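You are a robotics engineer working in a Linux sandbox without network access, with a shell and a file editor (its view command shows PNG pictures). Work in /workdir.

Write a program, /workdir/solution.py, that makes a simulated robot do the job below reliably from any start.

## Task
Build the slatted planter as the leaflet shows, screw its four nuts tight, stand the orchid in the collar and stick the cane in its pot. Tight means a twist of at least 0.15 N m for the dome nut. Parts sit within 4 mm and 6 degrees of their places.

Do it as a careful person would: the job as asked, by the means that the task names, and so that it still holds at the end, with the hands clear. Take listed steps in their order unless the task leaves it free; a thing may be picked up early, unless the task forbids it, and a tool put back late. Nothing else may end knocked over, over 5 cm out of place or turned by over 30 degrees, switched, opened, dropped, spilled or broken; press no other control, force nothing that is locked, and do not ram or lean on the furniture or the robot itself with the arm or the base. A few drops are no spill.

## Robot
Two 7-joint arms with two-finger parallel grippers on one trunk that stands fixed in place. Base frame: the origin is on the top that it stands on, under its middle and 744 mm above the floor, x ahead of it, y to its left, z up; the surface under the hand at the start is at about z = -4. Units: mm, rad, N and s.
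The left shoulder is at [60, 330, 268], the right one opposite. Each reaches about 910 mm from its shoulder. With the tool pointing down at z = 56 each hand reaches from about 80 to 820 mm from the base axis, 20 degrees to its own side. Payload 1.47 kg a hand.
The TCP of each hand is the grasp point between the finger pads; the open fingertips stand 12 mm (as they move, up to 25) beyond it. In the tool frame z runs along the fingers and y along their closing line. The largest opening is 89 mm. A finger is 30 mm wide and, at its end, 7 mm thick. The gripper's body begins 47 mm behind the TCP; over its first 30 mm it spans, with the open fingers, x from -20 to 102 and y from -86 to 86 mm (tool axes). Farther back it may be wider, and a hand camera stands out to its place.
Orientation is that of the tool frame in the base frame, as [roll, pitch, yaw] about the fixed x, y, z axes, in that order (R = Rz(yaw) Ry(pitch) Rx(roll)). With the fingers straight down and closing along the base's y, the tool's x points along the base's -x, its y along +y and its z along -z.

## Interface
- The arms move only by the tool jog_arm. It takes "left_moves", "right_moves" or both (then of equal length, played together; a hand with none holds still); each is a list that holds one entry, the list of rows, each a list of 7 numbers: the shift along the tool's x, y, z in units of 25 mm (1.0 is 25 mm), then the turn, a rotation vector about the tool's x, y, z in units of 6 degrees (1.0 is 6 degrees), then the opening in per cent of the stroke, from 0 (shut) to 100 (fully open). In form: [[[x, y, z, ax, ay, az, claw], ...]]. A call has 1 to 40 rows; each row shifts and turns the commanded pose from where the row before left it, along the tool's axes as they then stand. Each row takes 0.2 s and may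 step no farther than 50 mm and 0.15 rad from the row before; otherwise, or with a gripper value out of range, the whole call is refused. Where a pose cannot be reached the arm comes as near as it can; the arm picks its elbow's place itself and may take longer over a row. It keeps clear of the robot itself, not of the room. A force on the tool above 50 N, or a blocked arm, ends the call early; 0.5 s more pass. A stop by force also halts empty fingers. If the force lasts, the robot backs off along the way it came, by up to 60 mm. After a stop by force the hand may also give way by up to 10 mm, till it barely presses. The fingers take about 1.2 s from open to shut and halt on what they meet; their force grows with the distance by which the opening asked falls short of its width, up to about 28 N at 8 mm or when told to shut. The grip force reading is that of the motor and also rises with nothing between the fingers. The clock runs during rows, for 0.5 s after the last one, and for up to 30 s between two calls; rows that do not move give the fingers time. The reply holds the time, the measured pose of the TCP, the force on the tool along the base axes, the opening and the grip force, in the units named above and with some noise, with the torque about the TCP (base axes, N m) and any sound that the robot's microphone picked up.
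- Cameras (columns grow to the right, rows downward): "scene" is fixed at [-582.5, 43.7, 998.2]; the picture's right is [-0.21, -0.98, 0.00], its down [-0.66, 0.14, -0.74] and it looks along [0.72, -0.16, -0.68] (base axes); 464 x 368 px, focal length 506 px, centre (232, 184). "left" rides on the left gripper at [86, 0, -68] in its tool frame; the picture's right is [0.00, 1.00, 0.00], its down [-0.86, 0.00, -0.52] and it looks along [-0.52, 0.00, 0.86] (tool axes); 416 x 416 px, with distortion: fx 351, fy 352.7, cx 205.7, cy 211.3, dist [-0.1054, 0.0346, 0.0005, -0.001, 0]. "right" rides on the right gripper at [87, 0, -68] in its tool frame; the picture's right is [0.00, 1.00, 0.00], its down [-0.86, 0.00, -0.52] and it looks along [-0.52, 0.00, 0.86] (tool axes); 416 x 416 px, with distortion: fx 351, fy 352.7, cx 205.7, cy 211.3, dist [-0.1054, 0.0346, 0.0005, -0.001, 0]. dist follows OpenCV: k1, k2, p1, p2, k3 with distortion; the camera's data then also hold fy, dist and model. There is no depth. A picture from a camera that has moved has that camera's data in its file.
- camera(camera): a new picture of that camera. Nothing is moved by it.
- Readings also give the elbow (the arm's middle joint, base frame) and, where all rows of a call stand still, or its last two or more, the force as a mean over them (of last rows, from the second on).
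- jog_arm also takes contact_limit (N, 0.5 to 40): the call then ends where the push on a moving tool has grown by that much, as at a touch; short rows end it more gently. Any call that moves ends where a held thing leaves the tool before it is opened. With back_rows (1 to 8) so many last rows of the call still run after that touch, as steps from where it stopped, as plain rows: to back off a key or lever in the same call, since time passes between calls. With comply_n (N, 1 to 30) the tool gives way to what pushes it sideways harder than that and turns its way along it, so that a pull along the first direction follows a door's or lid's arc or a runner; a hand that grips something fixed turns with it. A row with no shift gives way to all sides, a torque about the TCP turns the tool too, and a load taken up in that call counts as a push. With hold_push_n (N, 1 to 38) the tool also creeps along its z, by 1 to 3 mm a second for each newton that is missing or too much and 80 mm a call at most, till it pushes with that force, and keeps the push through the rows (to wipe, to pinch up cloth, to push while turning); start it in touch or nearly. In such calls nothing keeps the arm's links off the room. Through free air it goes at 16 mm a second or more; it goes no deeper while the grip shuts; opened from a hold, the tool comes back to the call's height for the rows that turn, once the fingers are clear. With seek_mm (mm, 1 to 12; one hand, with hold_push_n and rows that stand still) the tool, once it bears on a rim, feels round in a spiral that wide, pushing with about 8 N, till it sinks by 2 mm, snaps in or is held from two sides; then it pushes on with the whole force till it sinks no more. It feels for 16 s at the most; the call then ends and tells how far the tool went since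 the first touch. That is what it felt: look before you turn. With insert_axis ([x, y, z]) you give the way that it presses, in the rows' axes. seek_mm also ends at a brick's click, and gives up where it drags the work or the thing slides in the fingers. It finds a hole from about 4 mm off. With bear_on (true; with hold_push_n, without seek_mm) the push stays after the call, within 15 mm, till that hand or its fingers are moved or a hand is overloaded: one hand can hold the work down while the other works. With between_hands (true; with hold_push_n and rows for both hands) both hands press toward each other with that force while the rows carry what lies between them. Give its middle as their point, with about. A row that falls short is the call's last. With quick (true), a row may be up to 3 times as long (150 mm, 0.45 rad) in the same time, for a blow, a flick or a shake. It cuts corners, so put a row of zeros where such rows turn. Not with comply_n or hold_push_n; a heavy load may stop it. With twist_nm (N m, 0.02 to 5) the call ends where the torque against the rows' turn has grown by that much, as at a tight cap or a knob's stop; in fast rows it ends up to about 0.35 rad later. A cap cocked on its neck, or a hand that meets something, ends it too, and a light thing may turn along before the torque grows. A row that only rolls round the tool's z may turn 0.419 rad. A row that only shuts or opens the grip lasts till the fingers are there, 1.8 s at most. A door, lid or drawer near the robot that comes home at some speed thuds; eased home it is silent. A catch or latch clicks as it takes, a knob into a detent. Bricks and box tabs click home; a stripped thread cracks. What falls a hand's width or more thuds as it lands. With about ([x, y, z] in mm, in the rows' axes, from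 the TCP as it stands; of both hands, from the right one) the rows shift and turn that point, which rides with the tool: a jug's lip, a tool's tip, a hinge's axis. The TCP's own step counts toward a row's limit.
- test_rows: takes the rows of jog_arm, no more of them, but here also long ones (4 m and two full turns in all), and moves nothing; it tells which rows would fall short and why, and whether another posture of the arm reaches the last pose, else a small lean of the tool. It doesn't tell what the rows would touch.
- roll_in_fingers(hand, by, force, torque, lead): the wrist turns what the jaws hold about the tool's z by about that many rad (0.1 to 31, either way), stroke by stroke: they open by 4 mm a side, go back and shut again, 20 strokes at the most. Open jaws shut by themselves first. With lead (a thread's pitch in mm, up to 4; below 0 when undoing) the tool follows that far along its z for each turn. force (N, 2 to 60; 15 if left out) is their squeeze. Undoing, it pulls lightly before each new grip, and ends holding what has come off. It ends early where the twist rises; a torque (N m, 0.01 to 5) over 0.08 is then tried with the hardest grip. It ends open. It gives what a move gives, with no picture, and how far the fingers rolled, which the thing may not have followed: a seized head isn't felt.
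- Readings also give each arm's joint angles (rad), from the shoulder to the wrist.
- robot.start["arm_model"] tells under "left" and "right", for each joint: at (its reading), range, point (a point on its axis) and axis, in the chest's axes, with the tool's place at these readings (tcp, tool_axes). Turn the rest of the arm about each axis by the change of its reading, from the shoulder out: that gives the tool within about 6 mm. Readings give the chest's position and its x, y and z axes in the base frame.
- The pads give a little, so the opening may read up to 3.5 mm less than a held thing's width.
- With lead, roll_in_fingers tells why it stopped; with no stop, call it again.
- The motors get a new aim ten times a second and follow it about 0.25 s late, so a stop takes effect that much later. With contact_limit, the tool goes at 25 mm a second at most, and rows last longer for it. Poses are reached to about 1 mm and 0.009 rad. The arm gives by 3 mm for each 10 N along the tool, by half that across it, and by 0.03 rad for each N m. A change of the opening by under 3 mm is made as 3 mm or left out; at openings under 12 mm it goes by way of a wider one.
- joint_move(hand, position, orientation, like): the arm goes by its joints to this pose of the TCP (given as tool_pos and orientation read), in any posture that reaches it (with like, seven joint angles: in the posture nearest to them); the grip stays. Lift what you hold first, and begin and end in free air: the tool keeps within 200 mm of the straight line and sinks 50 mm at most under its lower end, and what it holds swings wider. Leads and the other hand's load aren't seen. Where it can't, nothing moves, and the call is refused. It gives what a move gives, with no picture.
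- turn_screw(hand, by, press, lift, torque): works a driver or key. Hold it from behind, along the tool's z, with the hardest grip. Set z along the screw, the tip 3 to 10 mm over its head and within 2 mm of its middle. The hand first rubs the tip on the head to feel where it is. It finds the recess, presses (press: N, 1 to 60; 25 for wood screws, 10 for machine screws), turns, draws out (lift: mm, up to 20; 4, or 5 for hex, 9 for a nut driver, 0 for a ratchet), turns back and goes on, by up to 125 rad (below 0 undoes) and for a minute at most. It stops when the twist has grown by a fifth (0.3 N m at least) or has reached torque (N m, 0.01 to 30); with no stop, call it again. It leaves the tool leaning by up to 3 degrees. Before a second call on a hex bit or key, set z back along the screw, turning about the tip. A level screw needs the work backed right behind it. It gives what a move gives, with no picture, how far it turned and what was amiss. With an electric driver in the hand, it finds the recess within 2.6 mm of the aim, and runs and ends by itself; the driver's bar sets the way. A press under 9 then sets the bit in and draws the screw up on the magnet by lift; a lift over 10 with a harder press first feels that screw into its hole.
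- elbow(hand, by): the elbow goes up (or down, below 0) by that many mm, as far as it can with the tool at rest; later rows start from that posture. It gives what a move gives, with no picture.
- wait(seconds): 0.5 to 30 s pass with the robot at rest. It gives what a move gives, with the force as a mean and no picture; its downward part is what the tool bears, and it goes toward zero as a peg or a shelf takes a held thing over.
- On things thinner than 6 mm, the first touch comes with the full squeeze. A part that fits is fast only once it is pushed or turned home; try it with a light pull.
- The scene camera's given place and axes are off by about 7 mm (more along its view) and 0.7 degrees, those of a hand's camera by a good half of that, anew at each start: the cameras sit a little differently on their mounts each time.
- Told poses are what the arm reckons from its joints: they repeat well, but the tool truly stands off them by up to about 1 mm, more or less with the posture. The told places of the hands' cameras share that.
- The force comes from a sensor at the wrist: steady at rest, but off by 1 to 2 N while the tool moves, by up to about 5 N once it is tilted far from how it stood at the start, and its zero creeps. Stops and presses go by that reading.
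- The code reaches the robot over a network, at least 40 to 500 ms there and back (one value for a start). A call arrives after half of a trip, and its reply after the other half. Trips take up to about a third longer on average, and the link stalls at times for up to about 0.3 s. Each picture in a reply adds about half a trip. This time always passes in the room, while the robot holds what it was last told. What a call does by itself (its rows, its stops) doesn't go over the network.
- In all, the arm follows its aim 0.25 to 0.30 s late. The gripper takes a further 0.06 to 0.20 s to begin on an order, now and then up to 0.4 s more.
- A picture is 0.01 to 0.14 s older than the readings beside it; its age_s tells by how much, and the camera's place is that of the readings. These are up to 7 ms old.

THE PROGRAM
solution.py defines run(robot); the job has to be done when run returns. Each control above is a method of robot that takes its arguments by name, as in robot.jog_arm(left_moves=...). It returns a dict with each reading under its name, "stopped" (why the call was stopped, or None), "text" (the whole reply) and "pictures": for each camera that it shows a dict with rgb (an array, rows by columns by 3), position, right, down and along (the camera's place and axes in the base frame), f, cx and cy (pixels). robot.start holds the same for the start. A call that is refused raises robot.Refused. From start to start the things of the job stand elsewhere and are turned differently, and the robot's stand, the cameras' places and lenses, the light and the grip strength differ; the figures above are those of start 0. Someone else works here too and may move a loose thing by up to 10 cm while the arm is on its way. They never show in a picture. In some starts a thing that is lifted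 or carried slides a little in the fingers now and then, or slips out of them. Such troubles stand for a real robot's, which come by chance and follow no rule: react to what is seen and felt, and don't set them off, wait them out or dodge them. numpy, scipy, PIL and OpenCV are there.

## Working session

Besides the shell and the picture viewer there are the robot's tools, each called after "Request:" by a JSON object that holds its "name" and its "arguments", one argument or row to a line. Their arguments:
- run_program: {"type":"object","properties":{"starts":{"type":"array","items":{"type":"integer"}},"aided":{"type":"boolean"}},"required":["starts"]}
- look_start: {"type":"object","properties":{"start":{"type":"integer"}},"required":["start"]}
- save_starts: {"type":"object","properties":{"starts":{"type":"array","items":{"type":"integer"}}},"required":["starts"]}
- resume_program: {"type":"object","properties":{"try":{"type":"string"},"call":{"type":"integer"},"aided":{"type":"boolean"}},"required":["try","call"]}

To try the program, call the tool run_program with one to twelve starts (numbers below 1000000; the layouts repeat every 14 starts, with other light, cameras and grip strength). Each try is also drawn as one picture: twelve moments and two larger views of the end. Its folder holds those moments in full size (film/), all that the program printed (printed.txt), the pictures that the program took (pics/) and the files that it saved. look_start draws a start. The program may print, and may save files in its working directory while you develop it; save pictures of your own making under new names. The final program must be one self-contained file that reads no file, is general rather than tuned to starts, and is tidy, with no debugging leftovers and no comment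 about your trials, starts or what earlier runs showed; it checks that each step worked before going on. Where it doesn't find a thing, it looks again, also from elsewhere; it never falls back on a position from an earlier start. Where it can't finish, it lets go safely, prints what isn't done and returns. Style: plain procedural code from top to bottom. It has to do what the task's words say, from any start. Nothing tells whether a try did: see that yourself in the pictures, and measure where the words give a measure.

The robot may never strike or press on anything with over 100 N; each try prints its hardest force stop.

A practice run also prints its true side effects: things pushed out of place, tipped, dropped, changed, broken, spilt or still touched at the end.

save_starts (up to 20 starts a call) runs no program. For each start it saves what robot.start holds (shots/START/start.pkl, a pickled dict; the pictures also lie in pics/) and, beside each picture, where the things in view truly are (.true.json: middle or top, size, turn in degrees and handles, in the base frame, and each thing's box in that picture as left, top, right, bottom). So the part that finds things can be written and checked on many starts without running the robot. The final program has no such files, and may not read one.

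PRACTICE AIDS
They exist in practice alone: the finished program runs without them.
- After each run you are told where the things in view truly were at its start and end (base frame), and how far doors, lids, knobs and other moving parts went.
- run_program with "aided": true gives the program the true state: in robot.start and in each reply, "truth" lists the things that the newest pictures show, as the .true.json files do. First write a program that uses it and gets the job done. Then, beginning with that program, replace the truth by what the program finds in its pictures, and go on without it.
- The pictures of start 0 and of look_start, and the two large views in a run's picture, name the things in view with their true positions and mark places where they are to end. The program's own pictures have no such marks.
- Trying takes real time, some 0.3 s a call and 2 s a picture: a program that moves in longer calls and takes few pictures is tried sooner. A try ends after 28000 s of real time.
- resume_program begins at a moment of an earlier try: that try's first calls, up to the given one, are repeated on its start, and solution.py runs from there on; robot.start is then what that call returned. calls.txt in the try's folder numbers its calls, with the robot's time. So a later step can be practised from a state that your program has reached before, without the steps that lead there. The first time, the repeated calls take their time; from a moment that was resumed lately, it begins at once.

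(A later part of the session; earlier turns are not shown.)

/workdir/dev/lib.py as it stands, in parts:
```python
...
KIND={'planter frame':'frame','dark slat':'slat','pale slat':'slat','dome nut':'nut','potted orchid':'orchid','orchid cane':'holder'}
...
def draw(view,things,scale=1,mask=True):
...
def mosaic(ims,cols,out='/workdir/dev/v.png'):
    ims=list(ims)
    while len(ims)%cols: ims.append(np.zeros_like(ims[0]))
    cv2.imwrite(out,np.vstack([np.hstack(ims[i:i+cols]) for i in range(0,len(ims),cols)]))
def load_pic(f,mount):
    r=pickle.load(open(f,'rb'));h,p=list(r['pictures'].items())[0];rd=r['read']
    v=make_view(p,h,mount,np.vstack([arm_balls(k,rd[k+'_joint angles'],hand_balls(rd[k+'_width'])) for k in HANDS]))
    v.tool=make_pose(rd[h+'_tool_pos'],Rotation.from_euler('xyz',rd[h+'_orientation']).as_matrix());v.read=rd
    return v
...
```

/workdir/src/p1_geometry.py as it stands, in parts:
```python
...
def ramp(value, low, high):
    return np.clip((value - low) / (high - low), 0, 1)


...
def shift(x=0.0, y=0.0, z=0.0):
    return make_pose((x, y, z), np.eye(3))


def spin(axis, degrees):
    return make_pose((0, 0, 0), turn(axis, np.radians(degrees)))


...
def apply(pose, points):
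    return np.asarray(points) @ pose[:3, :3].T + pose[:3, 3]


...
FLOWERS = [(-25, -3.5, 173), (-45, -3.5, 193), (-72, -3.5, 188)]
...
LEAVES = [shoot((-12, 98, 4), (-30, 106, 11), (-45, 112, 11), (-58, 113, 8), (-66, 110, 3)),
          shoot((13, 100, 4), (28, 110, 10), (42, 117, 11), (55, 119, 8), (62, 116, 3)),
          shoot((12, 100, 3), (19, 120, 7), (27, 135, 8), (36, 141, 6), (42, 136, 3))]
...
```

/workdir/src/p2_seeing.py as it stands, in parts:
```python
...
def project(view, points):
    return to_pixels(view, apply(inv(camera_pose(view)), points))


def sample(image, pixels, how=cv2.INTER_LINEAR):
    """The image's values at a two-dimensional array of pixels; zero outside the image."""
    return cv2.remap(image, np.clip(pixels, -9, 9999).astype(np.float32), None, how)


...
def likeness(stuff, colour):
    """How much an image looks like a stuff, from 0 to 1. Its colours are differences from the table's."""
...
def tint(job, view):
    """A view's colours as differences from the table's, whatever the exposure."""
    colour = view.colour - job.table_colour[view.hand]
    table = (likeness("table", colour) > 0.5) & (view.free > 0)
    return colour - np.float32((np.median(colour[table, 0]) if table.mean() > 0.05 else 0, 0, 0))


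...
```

```bash
cd /workdir; grep -h calibrate runs/015*/printed.txt | cut -c1-120; grep -E 'sightings (orchid|holder)|calibrate' runs/015_start24/printed.txt | head -6 | cut -c1-200; grep -B40 -m1 'calibrate' runs/015_start15/printed.txt | grep -E 'fit|joint' | sed -E 's/F \[.*\] q7/q7/' | cut -c1-150
```

```text
  calibrate left [ 3.68  5.2  -5.5 ] [-0.28 -0.02  0.19] frame (486.5 -163.9 -3.5 h129.0 t0.0) [8.0s]
  calibrate right [ 3.65 -2.24  0.25] [ 0.05  0.59 -0.53] frame (486.2 -164.2 -3.5 h128.9 t0.0) [7.9s]
  calibrate left [0.41 0.15 2.52] [ 0.13  0.22 -0.36] frame (314.5 -156.4 -7.6 h61.3 t0.0) [8.1s]
  calibrate right [-5.46 -2.11 -1.19] [-0.06  0.61 -1.16] frame (315.7 -157.2 -7.8 h62.0 t0.0) [7.6s]
  calibrate left [ 5.49  2.78 -3.46] [-0.1  -0.42 -0.07] frame (241.9 -114.5 -7.0 h105.4 t0.0) [7.7s]
  calibrate right [ 0.02  0.23 -8.13] [ 0.06 -0.05  0.18] frame (242.2 -113.7 -6.8 h105.4 t0.0) [8.0s]
  calibrate right [ 0.29 -1.75 -3.51] [-0.36 -0.25 -0.2 ] frame (478.0 143.7 -1.1 h175.2 t0.0) [8.2s]
  calibrate left [  0.19  -0.3  -11.17] [-0.37  0.18  0.18] frame (478.0 143.9 -0.6 h175.2 t0.0) [7.9s]
  calibrate left [1.78 2.81 7.45] [-0.5   0.07 -0.06] frame (544.5 -60.2 -7.6 h114.4 t0.0) [7.9s]
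  calibrate right [ -0.3    2.55 -10.17] [-0.06  0.29 -0.25] frame (544.6 -58.7 -5.9 h114.9 t0.0) [7.9s]
  calibrate left [ 0.86 -1.21 -2.68] [-0.07 -0.08 -0.06] frame (427.1 -110.5 -2.0 h91.1 t0.0) [7.6s]
  calibrate right [ 3.25 -1.5   2.39] [-0.28 -0.2  -0.2 ] frame (427.6 -109.5 -2.0 h91.3 t0.0) [8.3s]
  calibrate left [ 0.92 -0.49  2.55] [ 0.19  0.41 -0.17] frame (258.1 -313.1 -10.0 h86.1 t0.0) [7.9s]
  calibrate right [-1.54 -0.19  5.46] [-0.26 -0.09  0.3 ] frame (258.3 -313.4 -9.1 h86.2 t0.0) [8.0s]
  calibrate left [-2.65 -3.5  -6.24] [ 0.27 -0.51  0.22] frame (331.7 -203.3 -0.4 h0.1 t0.0) [8.0s]
  calibrate right [ 2.56 -0.79 -5.73] [-0.19 -0.18  0.24] frame (331.0 -204.3 -0.4 h0.0 t0.0) [7.7s]
  calibrate left [ 2.07 -2.24 -0.01] [ 0.08 -0.24 -0.48] frame (466.8 -44.8 -5.1 h157.7 t0.0) [7.8s]
  calibrate right [ 0.37 -1.72 -0.21] [-0.08  0.3   0.14] frame (466.8 -45.3 -4.4 h157.7 t0.0) [8.1s]
  calibrate left [ 2.29 -2.84  2.92] [ 0.   -0.04 -0.  ] frame (414.7 -93.8 -7.4 h176.9 t0.0) [7.8s]
  calibrate right [-3.5   1.59 -4.83] [-0.11 -0.13  0.24] frame (414.8 -93.7 -7.4 h176.9 t0.0) [8.0s]
  calibrate left [ 5.97  4.27 -1.46] [-0.34  0.5   0.24] frame (328.1 -190.6 -6.0 h175.8 t0.0) [7.6s]
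  calibrate right [-1.42  4.1   7.84] [-0.14  0.23 -0.12] frame (328.3 -190.4 -5.5 h175.8 t0.0) [8.1s]
  calibrate left [ 5.57 -5.94 -2.1 ] [ 0.25  0.07 -0.48] frame (377.8 -193.4 -1.5 h82.2 t0.0) [7.8s]
  calibrate right [-3.35 -3.56 -6.56] [-0.37 -0.22  0.06] frame (378.3 -192.6 -0.4 h82.3 t0.0) [8.0s]
  sightings holder 0.68(334,-512,0) [1.2s]
  sightings orchid 0.49(466,-576,0) 0.39(482,208,0) 0.38(406,76,0) [1.1s]
  calibrate left [ 5.97  4.27 -1.46] [-0.34  0.5   0.24] frame (328.1 -190.6 -6.0 h175.8 t0.0) [7.6s]
  calibrate right [-1.42  4.1   7.84] [-0.14  0.23 -0.12] frame (328.3 -190.4 -5.5 h175.8 t0.0) [8.1s]
  sightings holder 0.82(334,-516,84) 0.39(350,-620,42) 0.38(198,-336,29) 0.37(390,-372,36) 0.36(350,-304,72) [1.2s]
  sightings orchid 0.56(474,-572,0) 0.45(478,204,0) 0.43(406,76,0) 0.36(482,-200,0) 0.36(382,-48,0) [1.1s]
  fit frame (316.4 -155.7 -5.5 h60.9 t0.2) d[ 0.82  1.17 -1.46  0.16 -0.09  0.94] share 0.90 [0.3s]
  fit frame (316.4 -155.7 -5.4 h61.0 t0.2) d[-0.01  0.    0.02  0.01 -0.    0.01] share 0.90 [0.3s]
  #30 55s joint l [ 289.  -174.6  235.4] q7 -1.611 w 88.8 0.1 q [ 0.92  0.28  0.16  1.69  0.18  1.18 -1.61]   
  fit frame (315.2 -158.3 -4.4 h60.9 t0.1) d[ 1.28 -1.32 -0.36 -0.15  0.02  0.93] share 0.93 [0.3s]
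  fit frame (315.2 -158.3 -4.4 h60.9 t0.2) d[ 0.01 -0.02 -0.01 -0.01 -0.01 -0.02] share 0.93 [0.3s]
  #32 61s joint l [313.9 -53.5 206.1] q7 2.389 w 88.8 0.0 q [ 0.88 -0.12  0.05  2.29  0.18  0.81  2.39]   
  fit frame (313.1 -155.6 -5.8 h60.9 t0.2) d[ 0.11 -0.96 -1.84 -0.2   0.02  0.93] share 0.92 [0.3s]
  fit frame (313.1 -155.7 -5.9 h60.9 t0.2) d[-0.01 -0.   -0.03 -0.    0.01  0.  ] share 0.92 [0.3s]
  #34 64s joint l [ 338.4 -146.7  234.9] q7 1.731 w 88.8 0.1 q [ 1.07  0.28  0.06  1.67 -0.24  1.22  1.73]   
  fit frame (314.1 -154.9 -5.3 h60.9 t0.2) d[ 1.15 -0.48 -1.32  0.15  0.06  0.9 ] share 0.91 [0.3s]
  fit frame (314.1 -154.9 -5.3 h60.9 t0.2) d[ 0.02  0.01  0.02  0.02 -0.    0.01] share 0.91 [0.3s]
  #36 69s joint l [ 314.4 -188.1  234.8] q7 -0.517 w 88.8 0.1 q [ 0.9   0.22  0.2   1.8   0.07  0.93 -0.52]   
  fit frame (316.2 -156.5 -4.9 h60.9 t0.3) d[-1.85 -0.04 -0.93  0.19 -0.2   0.92] share 0.89 [0.3s]
  fit frame (316.2 -156.5 -4.9 h60.9 t0.3) d[-0.    0.01  0.01  0.02 -0.    0.01] share 0.88 [0.3s]
  #38 73s joint l [ 221.1 -106.6  206.3] q7 -2.288 w 88.8 0.1 q [ 1.1  -0.09  0.17  2.26 -0.17  0.83 -2.29]   
  fit frame (312.6 -157.2 -5.3 h60.9 t0.1) d[ 0.67 -2.44 -1.29 -0.07 -0.09  0.89] share 0.90 [0.3s]
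  fit frame (312.6 -157.2 -5.3 h60.9 t0.1) d[ 0.01 -0.03 -0.03 -0.   -0.02  0.01] share 0.91 [0.3s]
  #40 77s joint l [459.6  40.1 359.5] q7 -1.536 w 88.8 0.1 q [ 0.79  0.05 -0.06  1.61 -0.21  1.48 -1.54]   
  #41 79s joint l [ 261.2 -251.9  207.1] q7 -0.761 w 88.8 0.1 q [ 1.27  0.68  0.04  1.12 -0.18  1.49 -0.76]   
  fit frame (314.9 -158.1 -5.3 h61.0 t0.1) d[-1.25  0.17 -1.27  0.01 -0.14  0.96] share 0.89 [0.3s]
  fit frame (314.9 -158.1 -5.3 h61.0 t0.2) d[ 0.01  0.01 -0.01  0.01 -0.01  0.01] share 0.89 [0.3s]
```

```bash
cd /workdir/dev; cat >> lib.py <<'E'
def load(f):
    r=pickle.load(open(f,'rb'));job=SimpleNamespace(**r['job']);h=list(r['pictures'])[0]
    v=load_pic(f,job.mount[h]);job.reading=r['read'];T=[]
    for t in r.get('truth') or []:
        k=KIND.get(t['name'])
        if k: T.append(dict(kind=k,name=t['name'],pose=shift(*t['centre'][:2],t['foot_top_z'][0])@spin(Z,t['yaw'])@shift(10.3*(k=='orchid'))))
    return job,v,T
E
cat > t27.py <<'E'
from lib import *
ims=[]
for s,n in ((23,318),(23,321),(23,350),(23,352)):
    job,v,T=load(f'../runs/015_start{s}/v{n:04d}.pkl')
    ims.append(v.lens['rgb'][::-1,::-1,::-1]);c=tint(job,v)
    ims.append((255*np.dstack([likeness(k,c) for k in('paper','leaf','wood')])).astype(np.uint8)[::-1,::-1])
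mosaic(ims,4)
E
python3 t27.py
```

```text
(no output)
```

View /workdir/dev/v.png

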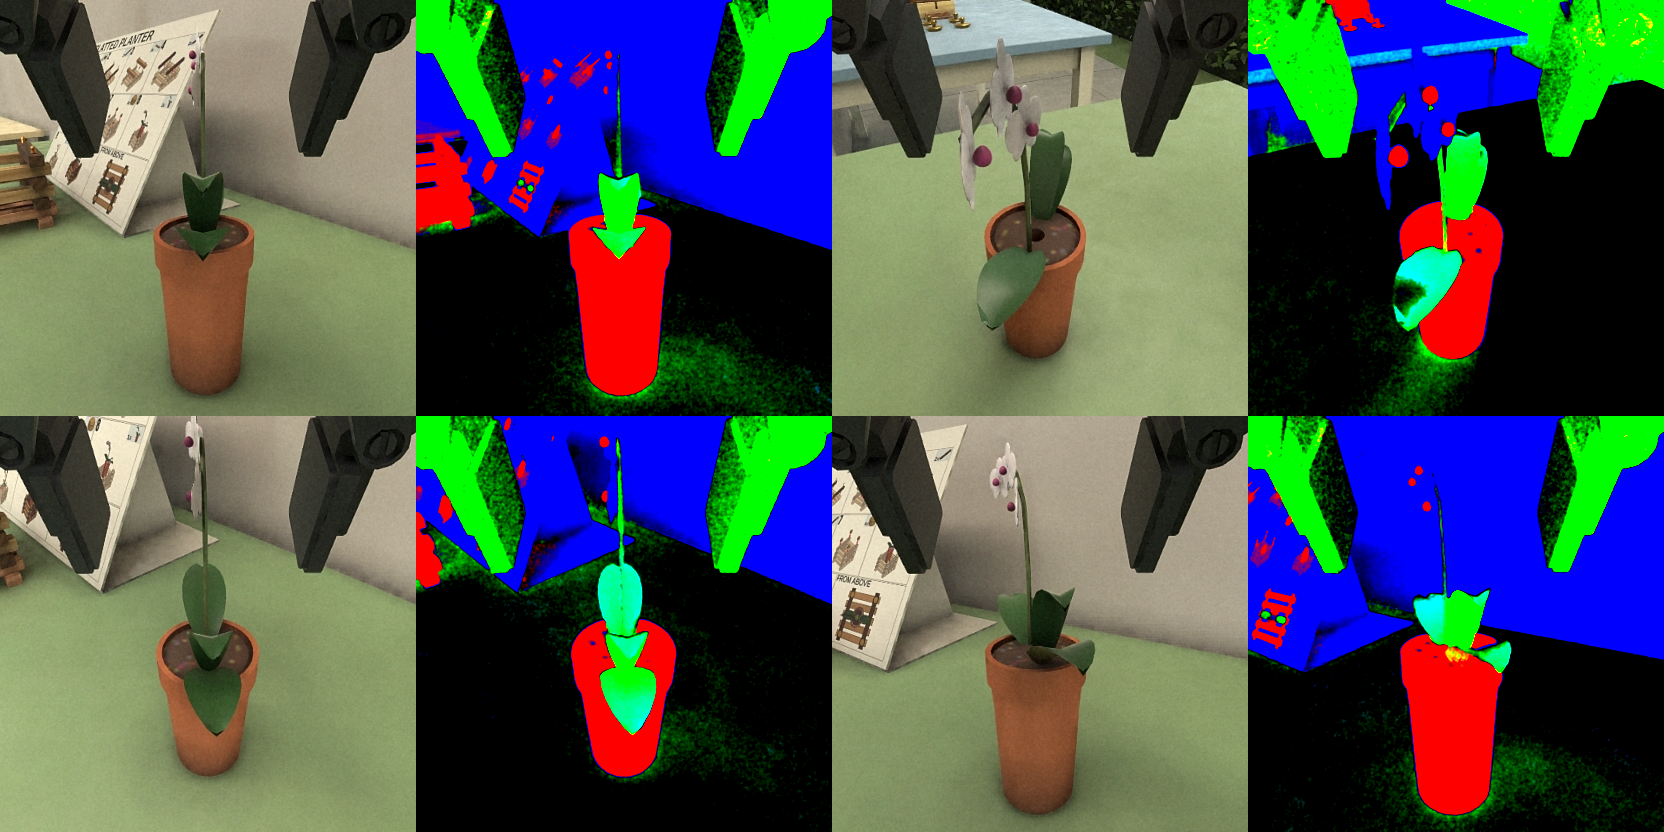

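```bash
cd /workdir/dev; cat > t28.py <<'E'
from lib import *
out=[]
for d in sorted(glob.glob('../runs/015_start*')):
    last=SimpleNamespace(**pickle.load(open(d+'/state01.pkl','rb'))[0])
    for f in sorted(glob.glob(d+'/v*.pkl')):
        r=pickle.load(open(f,'rb'));h,p=list(r['pictures'].items())[0]
        t=[t for t in r['truth'] or [] if t['name']=='potted orchid']
        if not t or t[0]['centre'][2]>130: continue
        c=np.array(t[0]['centre'])-p['position']
        if c@p['along']/norm(c)<.9 or norm(c)>650: continue
        job,v,T=load(f);v.mount=last.mount[h];job.table=last.table;job.table_colour=last.table_colour
        o=[t for t in T if t['kind']=='orchid'][0]
        if sample(v.free,project(v,apply(o['pose'],[[(0,0,100)]])))[0,0]==0: continue
        out.append((f,job,v,o,norm(c)))
pickle.dump(out,open('/tmp/orch.pkl','wb'));print(len(out))
E
python3 t28.py; cat > t29.py <<'E'
from lib import *
D=pickle.load(open('/tmp/orch.pkl','rb'));R=[]
for f,job,v,o,dist in D:
    c=tint(job,v);light,red,yellow=np.moveaxis(c,-1,0)
    A=np.arange(-180,180,2);poses=np.array([o['pose']@spin(Z,a) for a in A])
    def sc(img,pts,default):
        u=project(v,np.array([apply(p,pts) for p in poses]));m=sample(v.free.astype(np.float32),u)
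        return (sample(img.astype(np.float32),u)*m+(1-m)*default).mean(1)
    fl=[(x+dx,y,z+dz) for x,y,z in FLOWERS for dx in(-7,0,7) for dz in(-7,0,7)]
    lv=[(x,y*h,z) for x,z,h in np.vstack(LEAVES) if h>5 for y in(-.8,0,.8)]
    tb=likeness('table',c);leaf=likeness('leaf',c);wood=likeness('wood',c)
    mag=red-yellow;blob=cv2.GaussianBlur(mag,(0,0),max(.6,700/dist))-cv2.GaussianBlur(mag,(0,0),3500/dist)
    S=dict(paper=sc(likeness('paper',c),fl,.3),nt=sc(1-tb,fl,.7),leaf=sc(leaf,lv,.5),nw=sc(1-wood,lv,1),
      pink=sc(ramp(blob,0,.15)*(yellow<0),[(x,y-3,z) for x,y,z in FLOWERS],.3))
    R.append((f[-12:],dist,S))
pickle.dump(R,open('/tmp/orchS.pkl','wb'))
for W in (dict(paper=1,leaf=1),dict(leaf=1),dict(nt=1,leaf=1),dict(pink=1),dict(pink=1,leaf=1),dict(nt=1,leaf=1,pink=1),dict(nt=.5,leaf=1,pink=.5)):
    E=np.array([A[np.argmax(sum(np.roll(sum(w*S[k] for k,w in W.items()),s) for s in(-1,0,1)))] for f,d,S in R]);d=np.array([r[1] for r in R])
    print(W,'near',E[d<330],'far bad',(abs(E[d>=330])>8).sum(),'of',(d>=330).sum())
print([(r[0],int(r[1]),int(e)) for r,e in zip(R,E) if abs(e)>8])
E
python3 t29.py
```

```text
96
{'paper': 1, 'leaf': 1} near [   0    0    0   -2    0    0    0    0    0  178    0    0    0    0    0    0    0   -2 -168    0  -18  164    0   -2    0    0    0    0] far bad 5 of 68
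{'leaf': 1} near [   0    0    0 -180    0    0    0   -2    0   -2    0   -2   -2    0  176    0 -178    0    0    0   -4  174 -178    0    0    0    0    0] far bad 15 of 68
{'nt': 1, 'leaf': 1} near [   0    0    0  174    0    0    0    0    2  178  178    2    0    0  176 -180 -180    2 -176    0   -2  174 -178 -178    0    0    0    0] far bad 10 of 68
{'pink': 1} near [-180   -2   34   -2   -2    0   -2    0   -2 -176   -2    0    0    0 -158    0   -2    0    0    0   -2   -6  136  174    8    8    8   -2] far bad 6 of 68
{'pink': 1, 'leaf': 1} near [   0   -2    0    0   -2    0    0    0    0 -176   -2    0    0    0   -2    0   -2    0    0    0   -2   -6  176    0    0    0    6   -2] far bad 3 of 68
{'nt': 1, 'leaf': 1, 'pink': 1} near [   0    0    0   -2    0    0   -2    0    0 -176    0    0    0    0 -158    0    0    0    0    0   -2   -2  176  174    0    0    0    0] far bad 4 of 68
{'nt': 0.5, 'leaf': 1, 'pink': 0.5} near [   0    0    0   -2    0    0    0    0    0 -178    0    0    0    0    0    0    0    0    0    0   -2   -2  178    0    0    0    0    0] far bad 1 of 68
[('17/v0339.pkl', 342, 178), ('17/v0342.pkl', 245, -178), ('23/v0383.pkl', 245, 178)]
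```

```bash
cd /workdir/dev; cat > t30.py <<'E'
from lib import *
ims=[]
for f in sorted(glob.glob('../runs/015_start24/v*.pkl'))[:12]:
    job,v,T=load(f);u=project(v,np.array([[471,-560,50.]]))[0]
    if (abs(u-208)<260).all(): ims.append(draw(v,[dict(kind='orchid',pose=shift(471,-560,-6)@spin(Z,-88))]))
mosaic(ims,4)
E
python3 t30.py; cd ..;  grep -E 'best_hold|fit slat' runs/015_start15/printed.txt | cut -c1-110 | head -24
```

```text
  best_hold 2.47 right (535.0 132.0 -7.8 h48.0 t0.0) pick 1.18 grasp (-9.0 0.0 27.8 h180.0 t0.0) [0.2s]
  fit slat (533.5 130.2 -7.8 h50.1 t0.0) d[-2.37 -0.1  -0.   -0.    0.01  2.08] share 0.98 [0.2s]
  fit slat (343.1 -106.9 123.8 h-27.8 t0.2) d[ 0.06  1.3   0.19 -0.05  0.3   0.37] share 0.52 [0.2s]
  fit slat (343.5 -106.0 124.1 h-26.7 t0.7) d[-0.02  2.27  0.46 -0.4  -0.08  1.4 ] share 0.98 [0.1s]
  fit slat (343.8 -106.6 17.7 h-28.3 t0.2) d[-0.04  0.01 -0.23  0.06  0.2   0.01] share 0.90 [0.1s]
  best_hold 2.67 left (445.0 306.0 -7.8 h108.0 t0.0) pick 1.43 grasp (9.0 0.0 27.8 h0.0 t0.0) [0.2s]
  fit slat (445.6 303.8 -7.8 h106.7 t0.0) d[-2.23  0.1  -0.03 -0.   -0.   -1.25] share 1.00 [0.1s]
  fit slat (291.6 -204.3 120.8 h151.9 t0.8) d[ 0.06 -0.96 -3.93  0.05 -0.82  0.6 ] share 0.96 [0.2s]
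  fit slat (286.5 -204.8 18.4 h151.3 t0.1) d[ 0.1   0.04  0.27 -0.01  0.05  0.14] share 0.87 [0.1s]
  best_hold 1.94 left (316.0 -342.0 -7.8 h165.0 t0.0) pick 1.41 grasp (9.0 0.0 27.8 h0.0 t0.0) [0.0s]
  fit slat (312.8 -336.9 -7.5 h164.9 t0.0) d[ 4.41 -4.13  0.27  0.    0.01 -0.08] share 1.00 [0.1s]
  fit slat (363.0 -182.8 121.9 h61.6 t1.4) d[ 0.34 -0.91 -2.18  0.05 -1.62  0.45] share 0.97 [0.2s]
  fit slat (363.3 -184.8 33.4 h60.8 t0.5) d[-0.23 -0.05  0.45  0.01  0.48  0.06] share 1.00 [0.1s]
  best_hold 2.16 right (385.0 -588.0 -7.8 h9.0 t0.0) pick 1.42 grasp (-9.0 0.0 27.8 h180.0 t0.0) [0.1s]
  fit slat (379.1 -581.0 -7.9 h9.9 t0.0) d[-4.77  7.84 -0.08 -0.    0.01  0.94] share 0.96 [0.2s]
  best_hold 1.97 right (379.1 -581.0 -7.9 h9.9 t0.0) pick 1.23 grasp (-9.0 0.0 27.8 h180.0 t0.0) [0.0s]
  fit slat (379.2 -580.8 -8.0 h9.9 t0.0) d[ 0.15  0.15 -0.16 -0.    0.02 -0.05] share 1.00 [0.1s]
  fit slat (263.2 -129.2 125.1 h61.6 t0.8) d[ 0.09  2.24 -0.29 -0.14  0.61  0.89] share 0.86 [0.1s]
  fit slat (264.4 -127.6 31.7 h62.0 t0.4) d[ 0.02  0.   -0.45 -0.1   0.37 -0.  ] share 1.00 [0.1s]
  best_hold 1.44 right (301.0 144.0 -7.8 h138.0 t0.0) pick 1.26 grasp (-9.0 0.0 27.8 h180.0 t0.0) [0.0s]
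  fit slat (302.3 142.5 -7.8 h139.9 t0.0) d[-2.02  0.25  0.02 -0.    0.03  1.85] share 0.98 [0.1s]
  fit slat (340.8 -104.2 125.1 h-28.4 t0.9) d[ 1.08  0.94  0.68 -0.06  0.54 -0.52] share 0.57 [0.1s]
  fit slat (340.9 -102.7 125.6 h-27.0 t0.5) d[ 0.39  2.32  1.12 -0.2  -0.5   0.86] share 0.87 [0.1s]
  fit slat (344.0 -105.6 46.0 h-28.5 t0.4) d[-0.07 -0.01 -0.38  0.01  0.37 -0.01] share 0.97 [0.1s]
```

View /workdir/dev/v.png

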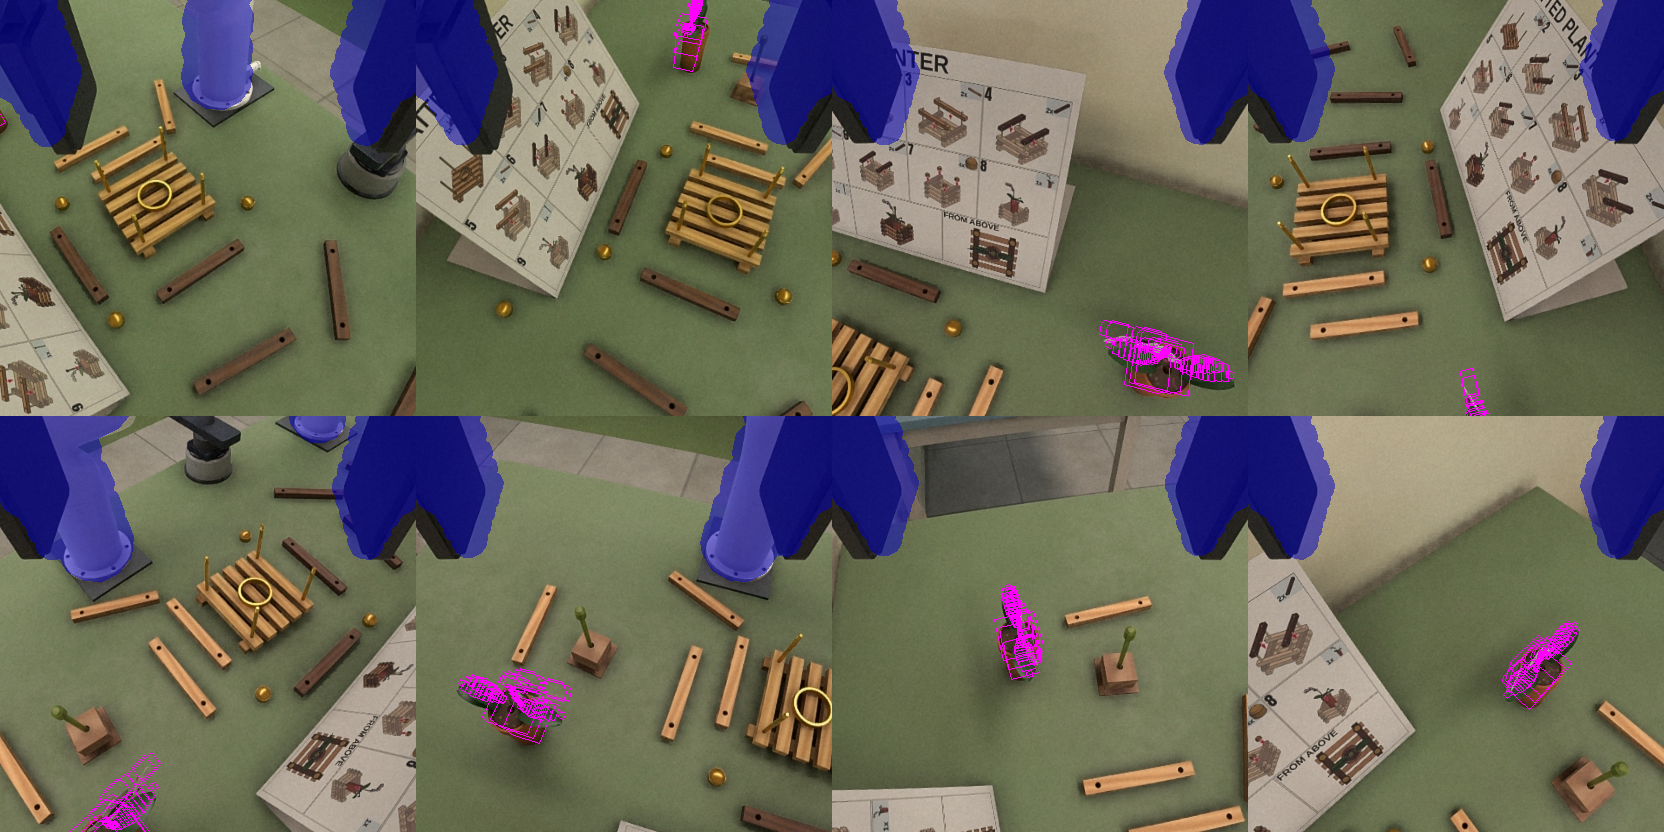

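```bash
cd /workdir && wc -l src/*.py dev/*.py && cat src/p1*.py
```

```text
   297 src/p1_geometry.py
   183 src/p2_seeing.py
   129 src/p3_fitting.py
   214 src/p4_moving.py
   234 src/p5_survey.py
   223 src/p6_handling.py
   291 src/p7_job.py
    35 dev/base.py
    11 dev/build.py
    14 dev/cam.py
    69 dev/debug.py
    60 dev/dry.py
    10 dev/e.py
    24 dev/e1.py
    45 dev/e2.py
    48 dev/e3.py
    18 dev/e4.py
    37 dev/e4r.py
    21 dev/e5.py
     5 dev/ed.py
   132 dev/fit0.py
    54 dev/kin.py
    63 dev/lib.py
    18 dev/mklay.py
    12 dev/mosaic.py
    16 dev/show.py
    22 dev/t1.py
    23 dev/t10.py
    32 dev/t11.py
     8 dev/t12.py
    11 dev/t13.py
    18 dev/t14.py
    13 dev/t14b.py
     8 dev/t15.py
    20 dev/t16.py
    11 dev/t17.py
    14 dev/t18.py
     6 dev/t19.py
    34 dev/t2.py
    12 dev/t20.py
    12 dev/t21.py
    13 dev/t22.py
    13 dev/t23.py
    12 dev/t24.py
    30 dev/t25.py
     7 dev/t26.py
     7 dev/t27.py
    15 dev/t28.py
    20 dev/t29.py
    23 dev/t3.py
     6 dev/t30.py
    21 dev/t4.py
    27 dev/t5.py
     4 dev/t6.py
    24 dev/t7.py
    15 dev/t8.py
    15 dev/t9.py
    15 dev/x1.py
    12 dev/x2.py
    28 dev/x3.py
  2814 total
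"""Builds the slatted planter, screws its nuts tight and puts in the orchid and its cane.

Lengths are in mm. A pose is a 4 x 4 matrix, in the base frame unless its name says otherwise.
A thing is a dict with a kind and a pose, whose origin is the middle of the thing's underside.
The frame also has parts: the kind of each thing that is fitted to it, with its place on it.
An arm, as a thing to keep clear of, has balls (x, y, z, radius) in place of a pose.
"""
from itertools import product
from types import SimpleNamespace

import cv2
import numpy as np
from numpy.linalg import inv, norm
from scipy.sparse.csgraph import dijkstra
from scipy.spatial.distance import cdist
from scipy.spatial.transform import Rotation

HANDS = ("left", "right")
OTHER = {"left": "right", "right": "left"}
X, Y, Z = 0, 1, 2


# ---------------------------------------------------------------- poses

def wrap(angle):
    return (angle + np.pi) % (2 * np.pi) - np.pi


def ramp(value, low, high):
    return np.clip((value - low) / (high - low), 0, 1)


def turn(axis, angle):
    """Rotation matrices about a coordinate axis, for one angle or for an array of them."""
    angle = np.asarray(angle, float)
    i, j = (axis + 1) % 3, (axis + 2) % 3
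    matrix = np.zeros(angle.shape + (3, 3))
    matrix[..., axis, axis] = 1
    matrix[..., i, i] = matrix[..., j, j] = np.cos(angle)
    matrix[..., j, i] = np.sin(angle)
    matrix[..., i, j] = -np.sin(angle)
    return matrix


def make_pose(position, rotation):
    pose = np.eye(4)
    pose[:3, :3] = rotation
    pose[:3, 3] = position
    return pose


def shift(x=0.0, y=0.0, z=0.0):
    return make_pose((x, y, z), np.eye(3))


def spin(axis, degrees):
    return make_pose((0, 0, 0), turn(axis, np.radians(degrees)))


def step_pose(step):
    """The pose for six numbers: a shift and a rotation vector."""
    return make_pose(step[:3], Rotation.from_rotvec(step[3:]).as_matrix())


def step_between(start, end):
    """The shift and the rotation vector that lead from one pose to another, in the first one's axes."""
    relative = inv(start) @ end
    return np.r_[relative[:3, 3], Rotation.from_matrix(relative[:3, :3]).as_rotvec()]


def apply(pose, points):
    return np.asarray(points) @ pose[:3, :3].T + pose[:3, 3]


def heading(vector):
    return np.degrees(np.arctan2(vector[Y], vector[X]))


def tilt(pose):
    return np.degrees(np.arccos(np.clip(pose[Z, Z], -1, 1)))


def apart(first, second):
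    """The level distance between two poses."""
    return norm(first[:2, 3] - second[:2, 3])


DOWN = spin(Y, 180)  # the fingers point down and the camera looks toward +x


# ---------------------------------------------------------------- the things

SLAT_HEIGHT = 14
DECK_TOP = 26
ROD_OFFSET = 56
ROD_TIP = 104.5
STACK_TOP = 96
COLLAR_TOP = 36
SOIL_TOP = 96
HOLE_DEPTH = 32
RODS = [(x, y) for x in (-ROD_OFFSET, ROD_OFFSET) for y in (-ROD_OFFSET, ROD_OFFSET)]


def block(x, y, bottom, top, half_x, half_y, corner=0):
    """A solid: middle, half sizes and the radius of its upright corners."""
    return x, y, (bottom + top) / 2, half_x, half_y, (top - bottom) / 2, corner


def post(x, y, bottom, top, radius):
    return block(x, y, bottom, top, radius, radius, radius)


def shoot(*knots):
    """Points along a leaf or a stem in the plant's plane: x, z and half the width."""
    return np.vstack([np.linspace(a, b, int(norm(np.subtract(a, b)) / 5), endpoint=False)
                      for a, b in zip(knots, knots[1:])] + [knots[-1]])


FLOWERS = [(-25, -3.5, 173), (-45, -3.5, 193), (-72, -3.5, 188)]
STEM = shoot((-12, 98, 2), (-13, 130, 2), (-18, 160, 2))
LEAVES = [shoot((-12, 98, 4), (-30, 106, 11), (-45, 112, 11), (-58, 113, 8), (-66, 110, 3)),
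          shoot((13, 100, 4), (28, 110, 10), (42, 117, 11), (55, 119, 8), (62, 116, 3)),
          shoot((12, 100, 3), (19, 120, 7), (27, 135, 8), (36, 141, 6), (42, 136, 3))]
SOLIDS = {kind: np.array(solids, float) for kind, solids in {
    "slat": [block(0, 0, 0, SLAT_HEIGHT, 74, 9)],
    "nut": [post(0, 0, 0, 10, 11.2), post(0, 0, 10, 14, 9.3), post(0, 0, 14, 17, 5.5)],
    "frame": [block(x, 0, 0, 13, 8.8, 73.8) for x in (-ROD_OFFSET, ROD_OFFSET)]
    + [block(0, y, 13, DECK_TOP, 73.8, 8.8) for y in range(-56, 57, 28)]
    + [post(x, y, DECK_TOP, ROD_TIP, 2.7) for x, y in RODS] + [post(0, 0, DECK_TOP, COLLAR_TOP, 27.2)],
    "orchid": [post(0, 0, 0, 40, 22), post(0, 0, 40, 82, 23.6), post(0, 0, 82, 98, 27.5)]
    + [block(x, y, z - high, z + high, wide, 5) for x, y, z in FLOWERS for wide, high in ((13, 7), (7, 13))]
    + [block(x, 0, z - 2.5, z + 2.5, 2.5, half) for x, z, half in np.vstack([STEM, *LEAVES])],
    "holder": [block(0, 0, 0, 3, 30, 30), block(0, 0, 3, 34, 22, 22)],
    "cane": [post(0, 0, 0, 116, 3.1), post(0, 0, 116, 130, 6.8)],
    "leaflet": [block(97 + 0.29 * z, 0, z - 50, z, 95 - 0.29 * z, 205, 1) for z in range(50, 300, 50)],
    "sheet": [block(0.5, 0, 0, 305, 0.5, 210)],
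    "wall": [block(500, 0, -1000, 2000, 500, 3000)],
    "table": [block(0, 0, -1000, 0, 3000, 3000)],
    "trunk": [post(0, 0, 0, 100, 55), block(0, 0, 100, 140, 75, 35), post(0, 0, 140, 1200, 45)]
    + [block(60, y, -10, 3, 80, 65) for y in (-330, 330)],
}.items()}


def distance_to(solids, points):
    """The distance of points from the nearest of some solids; it is below zero inside."""
    beyond = abs(points[..., None, :] - solids[:, :3]) - solids[:, 3:6]
    x, y, z = beyond[..., X] + solids[:, 6], beyond[..., Y] + solids[:, 6], beyond[..., Z]
    level = np.hypot(np.maximum(x, 0), np.maximum(y, 0)) + np.minimum(np.maximum(x, y), 0) - solids[:, 6]
    return (np.hypot(np.maximum(level, 0), np.maximum(z, 0)) + np.minimum(np.maximum(level, z), 0)).min(-1)


def corners(solids):
    """The eight corners of each solid."""
    return solids[:, None, :3] + solids[:, None, 3:6] * list(product((-1, 1), repeat=3))


BOUNDS = {kind: ((corners(solids).max((0, 1)) + corners(solids).min((0, 1))) / 2, np.ptp(corners(solids), (0, 1)) / 2)
          for kind, solids in SOLIDS.items()}


def members(things):
    """The things and the parts that are fitted to them."""
    return [*things, *({"kind": kind, "pose": thing["pose"] @ place}
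                       for thing in things for kind, place in thing.get("parts", []))]


def gap(balls, things, enough=60.0):
    """The least room between things and a set of balls, or each of many such sets."""
    centres, radii = balls[..., :3].reshape(-1, 3), balls[..., 3].ravel()
    room = np.full(len(radii), enough)
    for thing in members(things):
        if thing["kind"] == "arm":
            room = np.minimum(room, (cdist(centres, thing["balls"][:, :3]) - thing["balls"][:, 3]).min(1) - radii)
            continue
        local = apply(inv(thing["pose"]), centres)
        middle, half = BOUNDS[thing["kind"]]
        x, y, z = (abs(local - middle) - half).T
        near = np.maximum(np.maximum(x, y), z) < radii + room
        if near.any():
            room[near] = np.minimum(room[near], distance_to(SOLIDS[thing["kind"]], local[near]) - radii[near])
    return room.reshape(balls.shape[:-1]).min(-1)


def moved(pose, balls):
    return np.concatenate([apply(pose, balls[..., :3]), balls[..., 3:]], -1)


def chain(start, end, count):
    return list(np.linspace(start, end, count))


LOAD_BALLS = {kind: np.array(balls) for kind, balls in {
    "slat": chain((-67, 0, 7, 9), (67, 0, 7, 9), 13),
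    "nut": [(0, 0, 8, 12)],
    "orchid": chain((0, 0, 18, 26), (0, 0, 85, 29), 4) + chain((-58, 0, 112, 12), (55, 0, 118, 12), 6)
    + [(33, 0, 136, 12)] + [(*flower, 14) for flower in FLOWERS],
    "cane": chain((0, 0, 4, 4), (0, 0, 123, 8), 16),
}.items()}


# ---------------------------------------------------------------- the arms

SHOULDER = {"left": np.array([60.0, 330.0, 268.0]), "right": np.array([60.0, -330.0, 268.0])}
MIRROR = {"left": -1, "right": 1}
JOINT_LOW = np.array([-3.054, -2.024, -3.054, -0.052, -3.054, -1.658, -3.054])
JOINT_HIGH = np.array([3.054, 2.059, 3.054, 3.159, 3.054, 3.106, 3.054])
UPPER_ARM = np.array([52.5, 0.0, 293.0])
FOREARM = np.array([-77.5, 0.0, 342.5])
WRIST = np.array([-76.0, 0.0, 246.8])
LEVERS = np.array([500, 500, 300, 300, 200, 200, 80])  # roughly how far a radian of each joint moves the hand
SWUNG_OUT = np.array([-1.1, -0.44, 0, 1.87, 0, 1.7, 0])
STROKE = 88.8
LINK_BALLS = [np.array(balls, float) for balls in (
    chain((0, 0, -240, 62), (0, 0, -60, 50), 4),
    [(0, 0, 0, 50), (0, 65, 0, 48), (0, 65, 60, 48), (0, 45, 110, 48), (0, 0, 130, 48), (0, 0, 190, 45)],
    [(0, 0, 240, 45), (25, 0, 285, 48), (52, -65, 293, 45)],
    [(-30, -65, 50, 45), (-70, -55, 110, 45)] + chain((-77, -5, 130, 45), (-77, 0, 240, 42), 3),
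    [(0, -40, -60, 42), (0, -50, 0, 45), (0, 0, 0, 45)],
    [(-76, 0, 10, 52), (-38, 10, 15, 50), (-76, 0, 55, 42)],
)]


def fingertip(width):
    """How far the fingertips stand beyond the TCP at an opening."""
    return np.sqrt(55**2 - (width / 2 - 8.9) ** 2) - 30


def hand_balls(width):
    """Balls that fill the gripper and its camera, in the tool frame."""
    tip, pad = fingertip(width), width / 2
    swing = np.arcsin((pad - 8.9) / 55) + 0.45
    knuckle = (0, 35 + 51 * np.sin(swing), 51 * np.cos(swing) - 91, 8)
    side = [(x, pad + 3.5, tip - z, 3.7) for x in np.linspace(-12.5, 12.5, 5) for z in range(3, 42, 6)]
    side += chain((-4, pad + 8, tip - 17, 7), (-8, pad + 11, tip - 46, 8), 4)
    side += chain((4, pad + 8, tip - 17, 7), (8, pad + 11, tip - 46, 8), 4)
    side += chain((0, pad + 18, tip - 52, 12), knuckle, 4) + chain(knuckle, (0, 45, -85, 8), 3)
    side += chain((0, pad + 8, tip - 56, 14), (0, 20, -70, 14), 3)
    side += [(x, y, -55, 8) for x in (-12, 0, 12) for y in range(6, 45, 12)]
    side += [(0, 10, -72, 23), (0, 31, -72, 23), (0, 25, -100, 29), (0, 14, -135, 36)]
    middle = [(0, 0, -175, 46), (92, 0, -84, 20), (-45, 0, -92, 17), (-45, 0, -110, 17)]
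    middle += chain((36, 0, -122, 8), (75, 0, -98, 8), 4)
    return np.vstack([side, np.multiply(side, (1, -1, 1, 1)), middle])


def link_frames(hand, joints):
    """Origin and axes of each link from the foot to the tool, for one posture or for many."""
    q = np.asarray(joints) * np.resize((MIRROR[hand], 1), 7)
    shoulder = turn(Z, q[..., 0]) @ turn(Y, q[..., 1])
    upper = shoulder @ turn(Z, q[..., 2])
    fore = upper @ turn(Y, q[..., 3])
    cuff = fore @ turn(Z, q[..., 4])
    flange = cuff @ turn(Y, q[..., 5])
    root = np.broadcast_to(SHOULDER[hand], q.shape[:-1] + (3,))
    elbow = root + upper @ UPPER_ARM
    wrist = elbow + fore @ FOREARM
    return [(root, turn(Z, 0 * q[..., 0])), (root, shoulder), (root, upper), (elbow, fore), (wrist, cuff),
            (wrist, flange), (wrist + flange @ WRIST, flange @ turn(Z, q[..., 6] + np.pi))]


def arm_balls(hand, joints, tool_balls):
    """Balls that fill an arm, followed by those that ride on its tool, for one posture or for many."""
    links = [balls * (1, MIRROR[hand], 1, 1) for balls in LINK_BALLS] + [tool_balls]
    centres = np.concatenate([origin[..., None, :] + balls[:, :3] @ np.swapaxes(axes, -1, -2)
                              for (origin, axes), balls in zip(link_frames(hand, joints), links)], -2)
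    return np.concatenate([centres, np.broadcast_to(np.vstack(links)[:, 3:], centres.shape[:-1] + (1,))], -1)


def postures(hand, tool):
    """The postures that put the tool at a pose, in fine steps of the last joint."""
    reach = -apply(inv(tool), SHOULDER[hand])
    q7 = wrap(np.pi - np.arctan2(reach[Y], reach[X]) + np.radians(np.arange(-180, 180, 1.5)))
    flange = tool[:3, :3] @ turn(Z, -q7 - np.pi)
    span = tool[:3, 3] - flange @ WRIST - SHOULDER[hand]
    length = norm(span, axis=1)
    span /= length[:, None]
    a, b = norm(UPPER_ARM), norm(FOREARM)
    found = []
    with np.errstate(invalid="ignore", divide="ignore"):
        q4 = np.arccos(UPPER_ARM @ FOREARM / a / b) + np.arccos((length**2 - a * a - b * b) / (2 * a * b))
        wrist = UPPER_ARM + turn(Y, q4) @ FOREARM
        bend = q4 - np.arctan2(wrist[:, X], wrist[:, Z])
        x, _, z = np.einsum("nji,nj->in", flange, span)
        for side in (1, -1):
            q6 = np.arctan2(-x, z) + side * np.arccos(np.cos(bend) / np.hypot(x, z))
            cuff = flange @ turn(Y, -q6)
            seen = np.einsum("nji,nj->in", cuff, span)
            q5 = np.arctan2(seen[Y], -seen[X])
            upper = cuff @ turn(Z, -q5) @ turn(Y, -q4)
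            for lean in (1, -1):
                q1 = np.arctan2(lean * upper[:, Y, Z], lean * upper[:, X, Z])
                q2 = lean * np.arccos(upper[:, Z, Z])
                q3 = np.arctan2(lean * upper[:, Z, Y], -lean * upper[:, Z, X])
                found.append(np.column_stack([q1, q2, q3, q4, q5, wrap(q6), q7]))
        q = np.vstack(found) * np.resize((MIRROR[hand], 1), 7)
        return q[np.all((q > JOINT_LOW + 0.03) & (q < JOINT_HIGH - 0.03), axis=1)]
```

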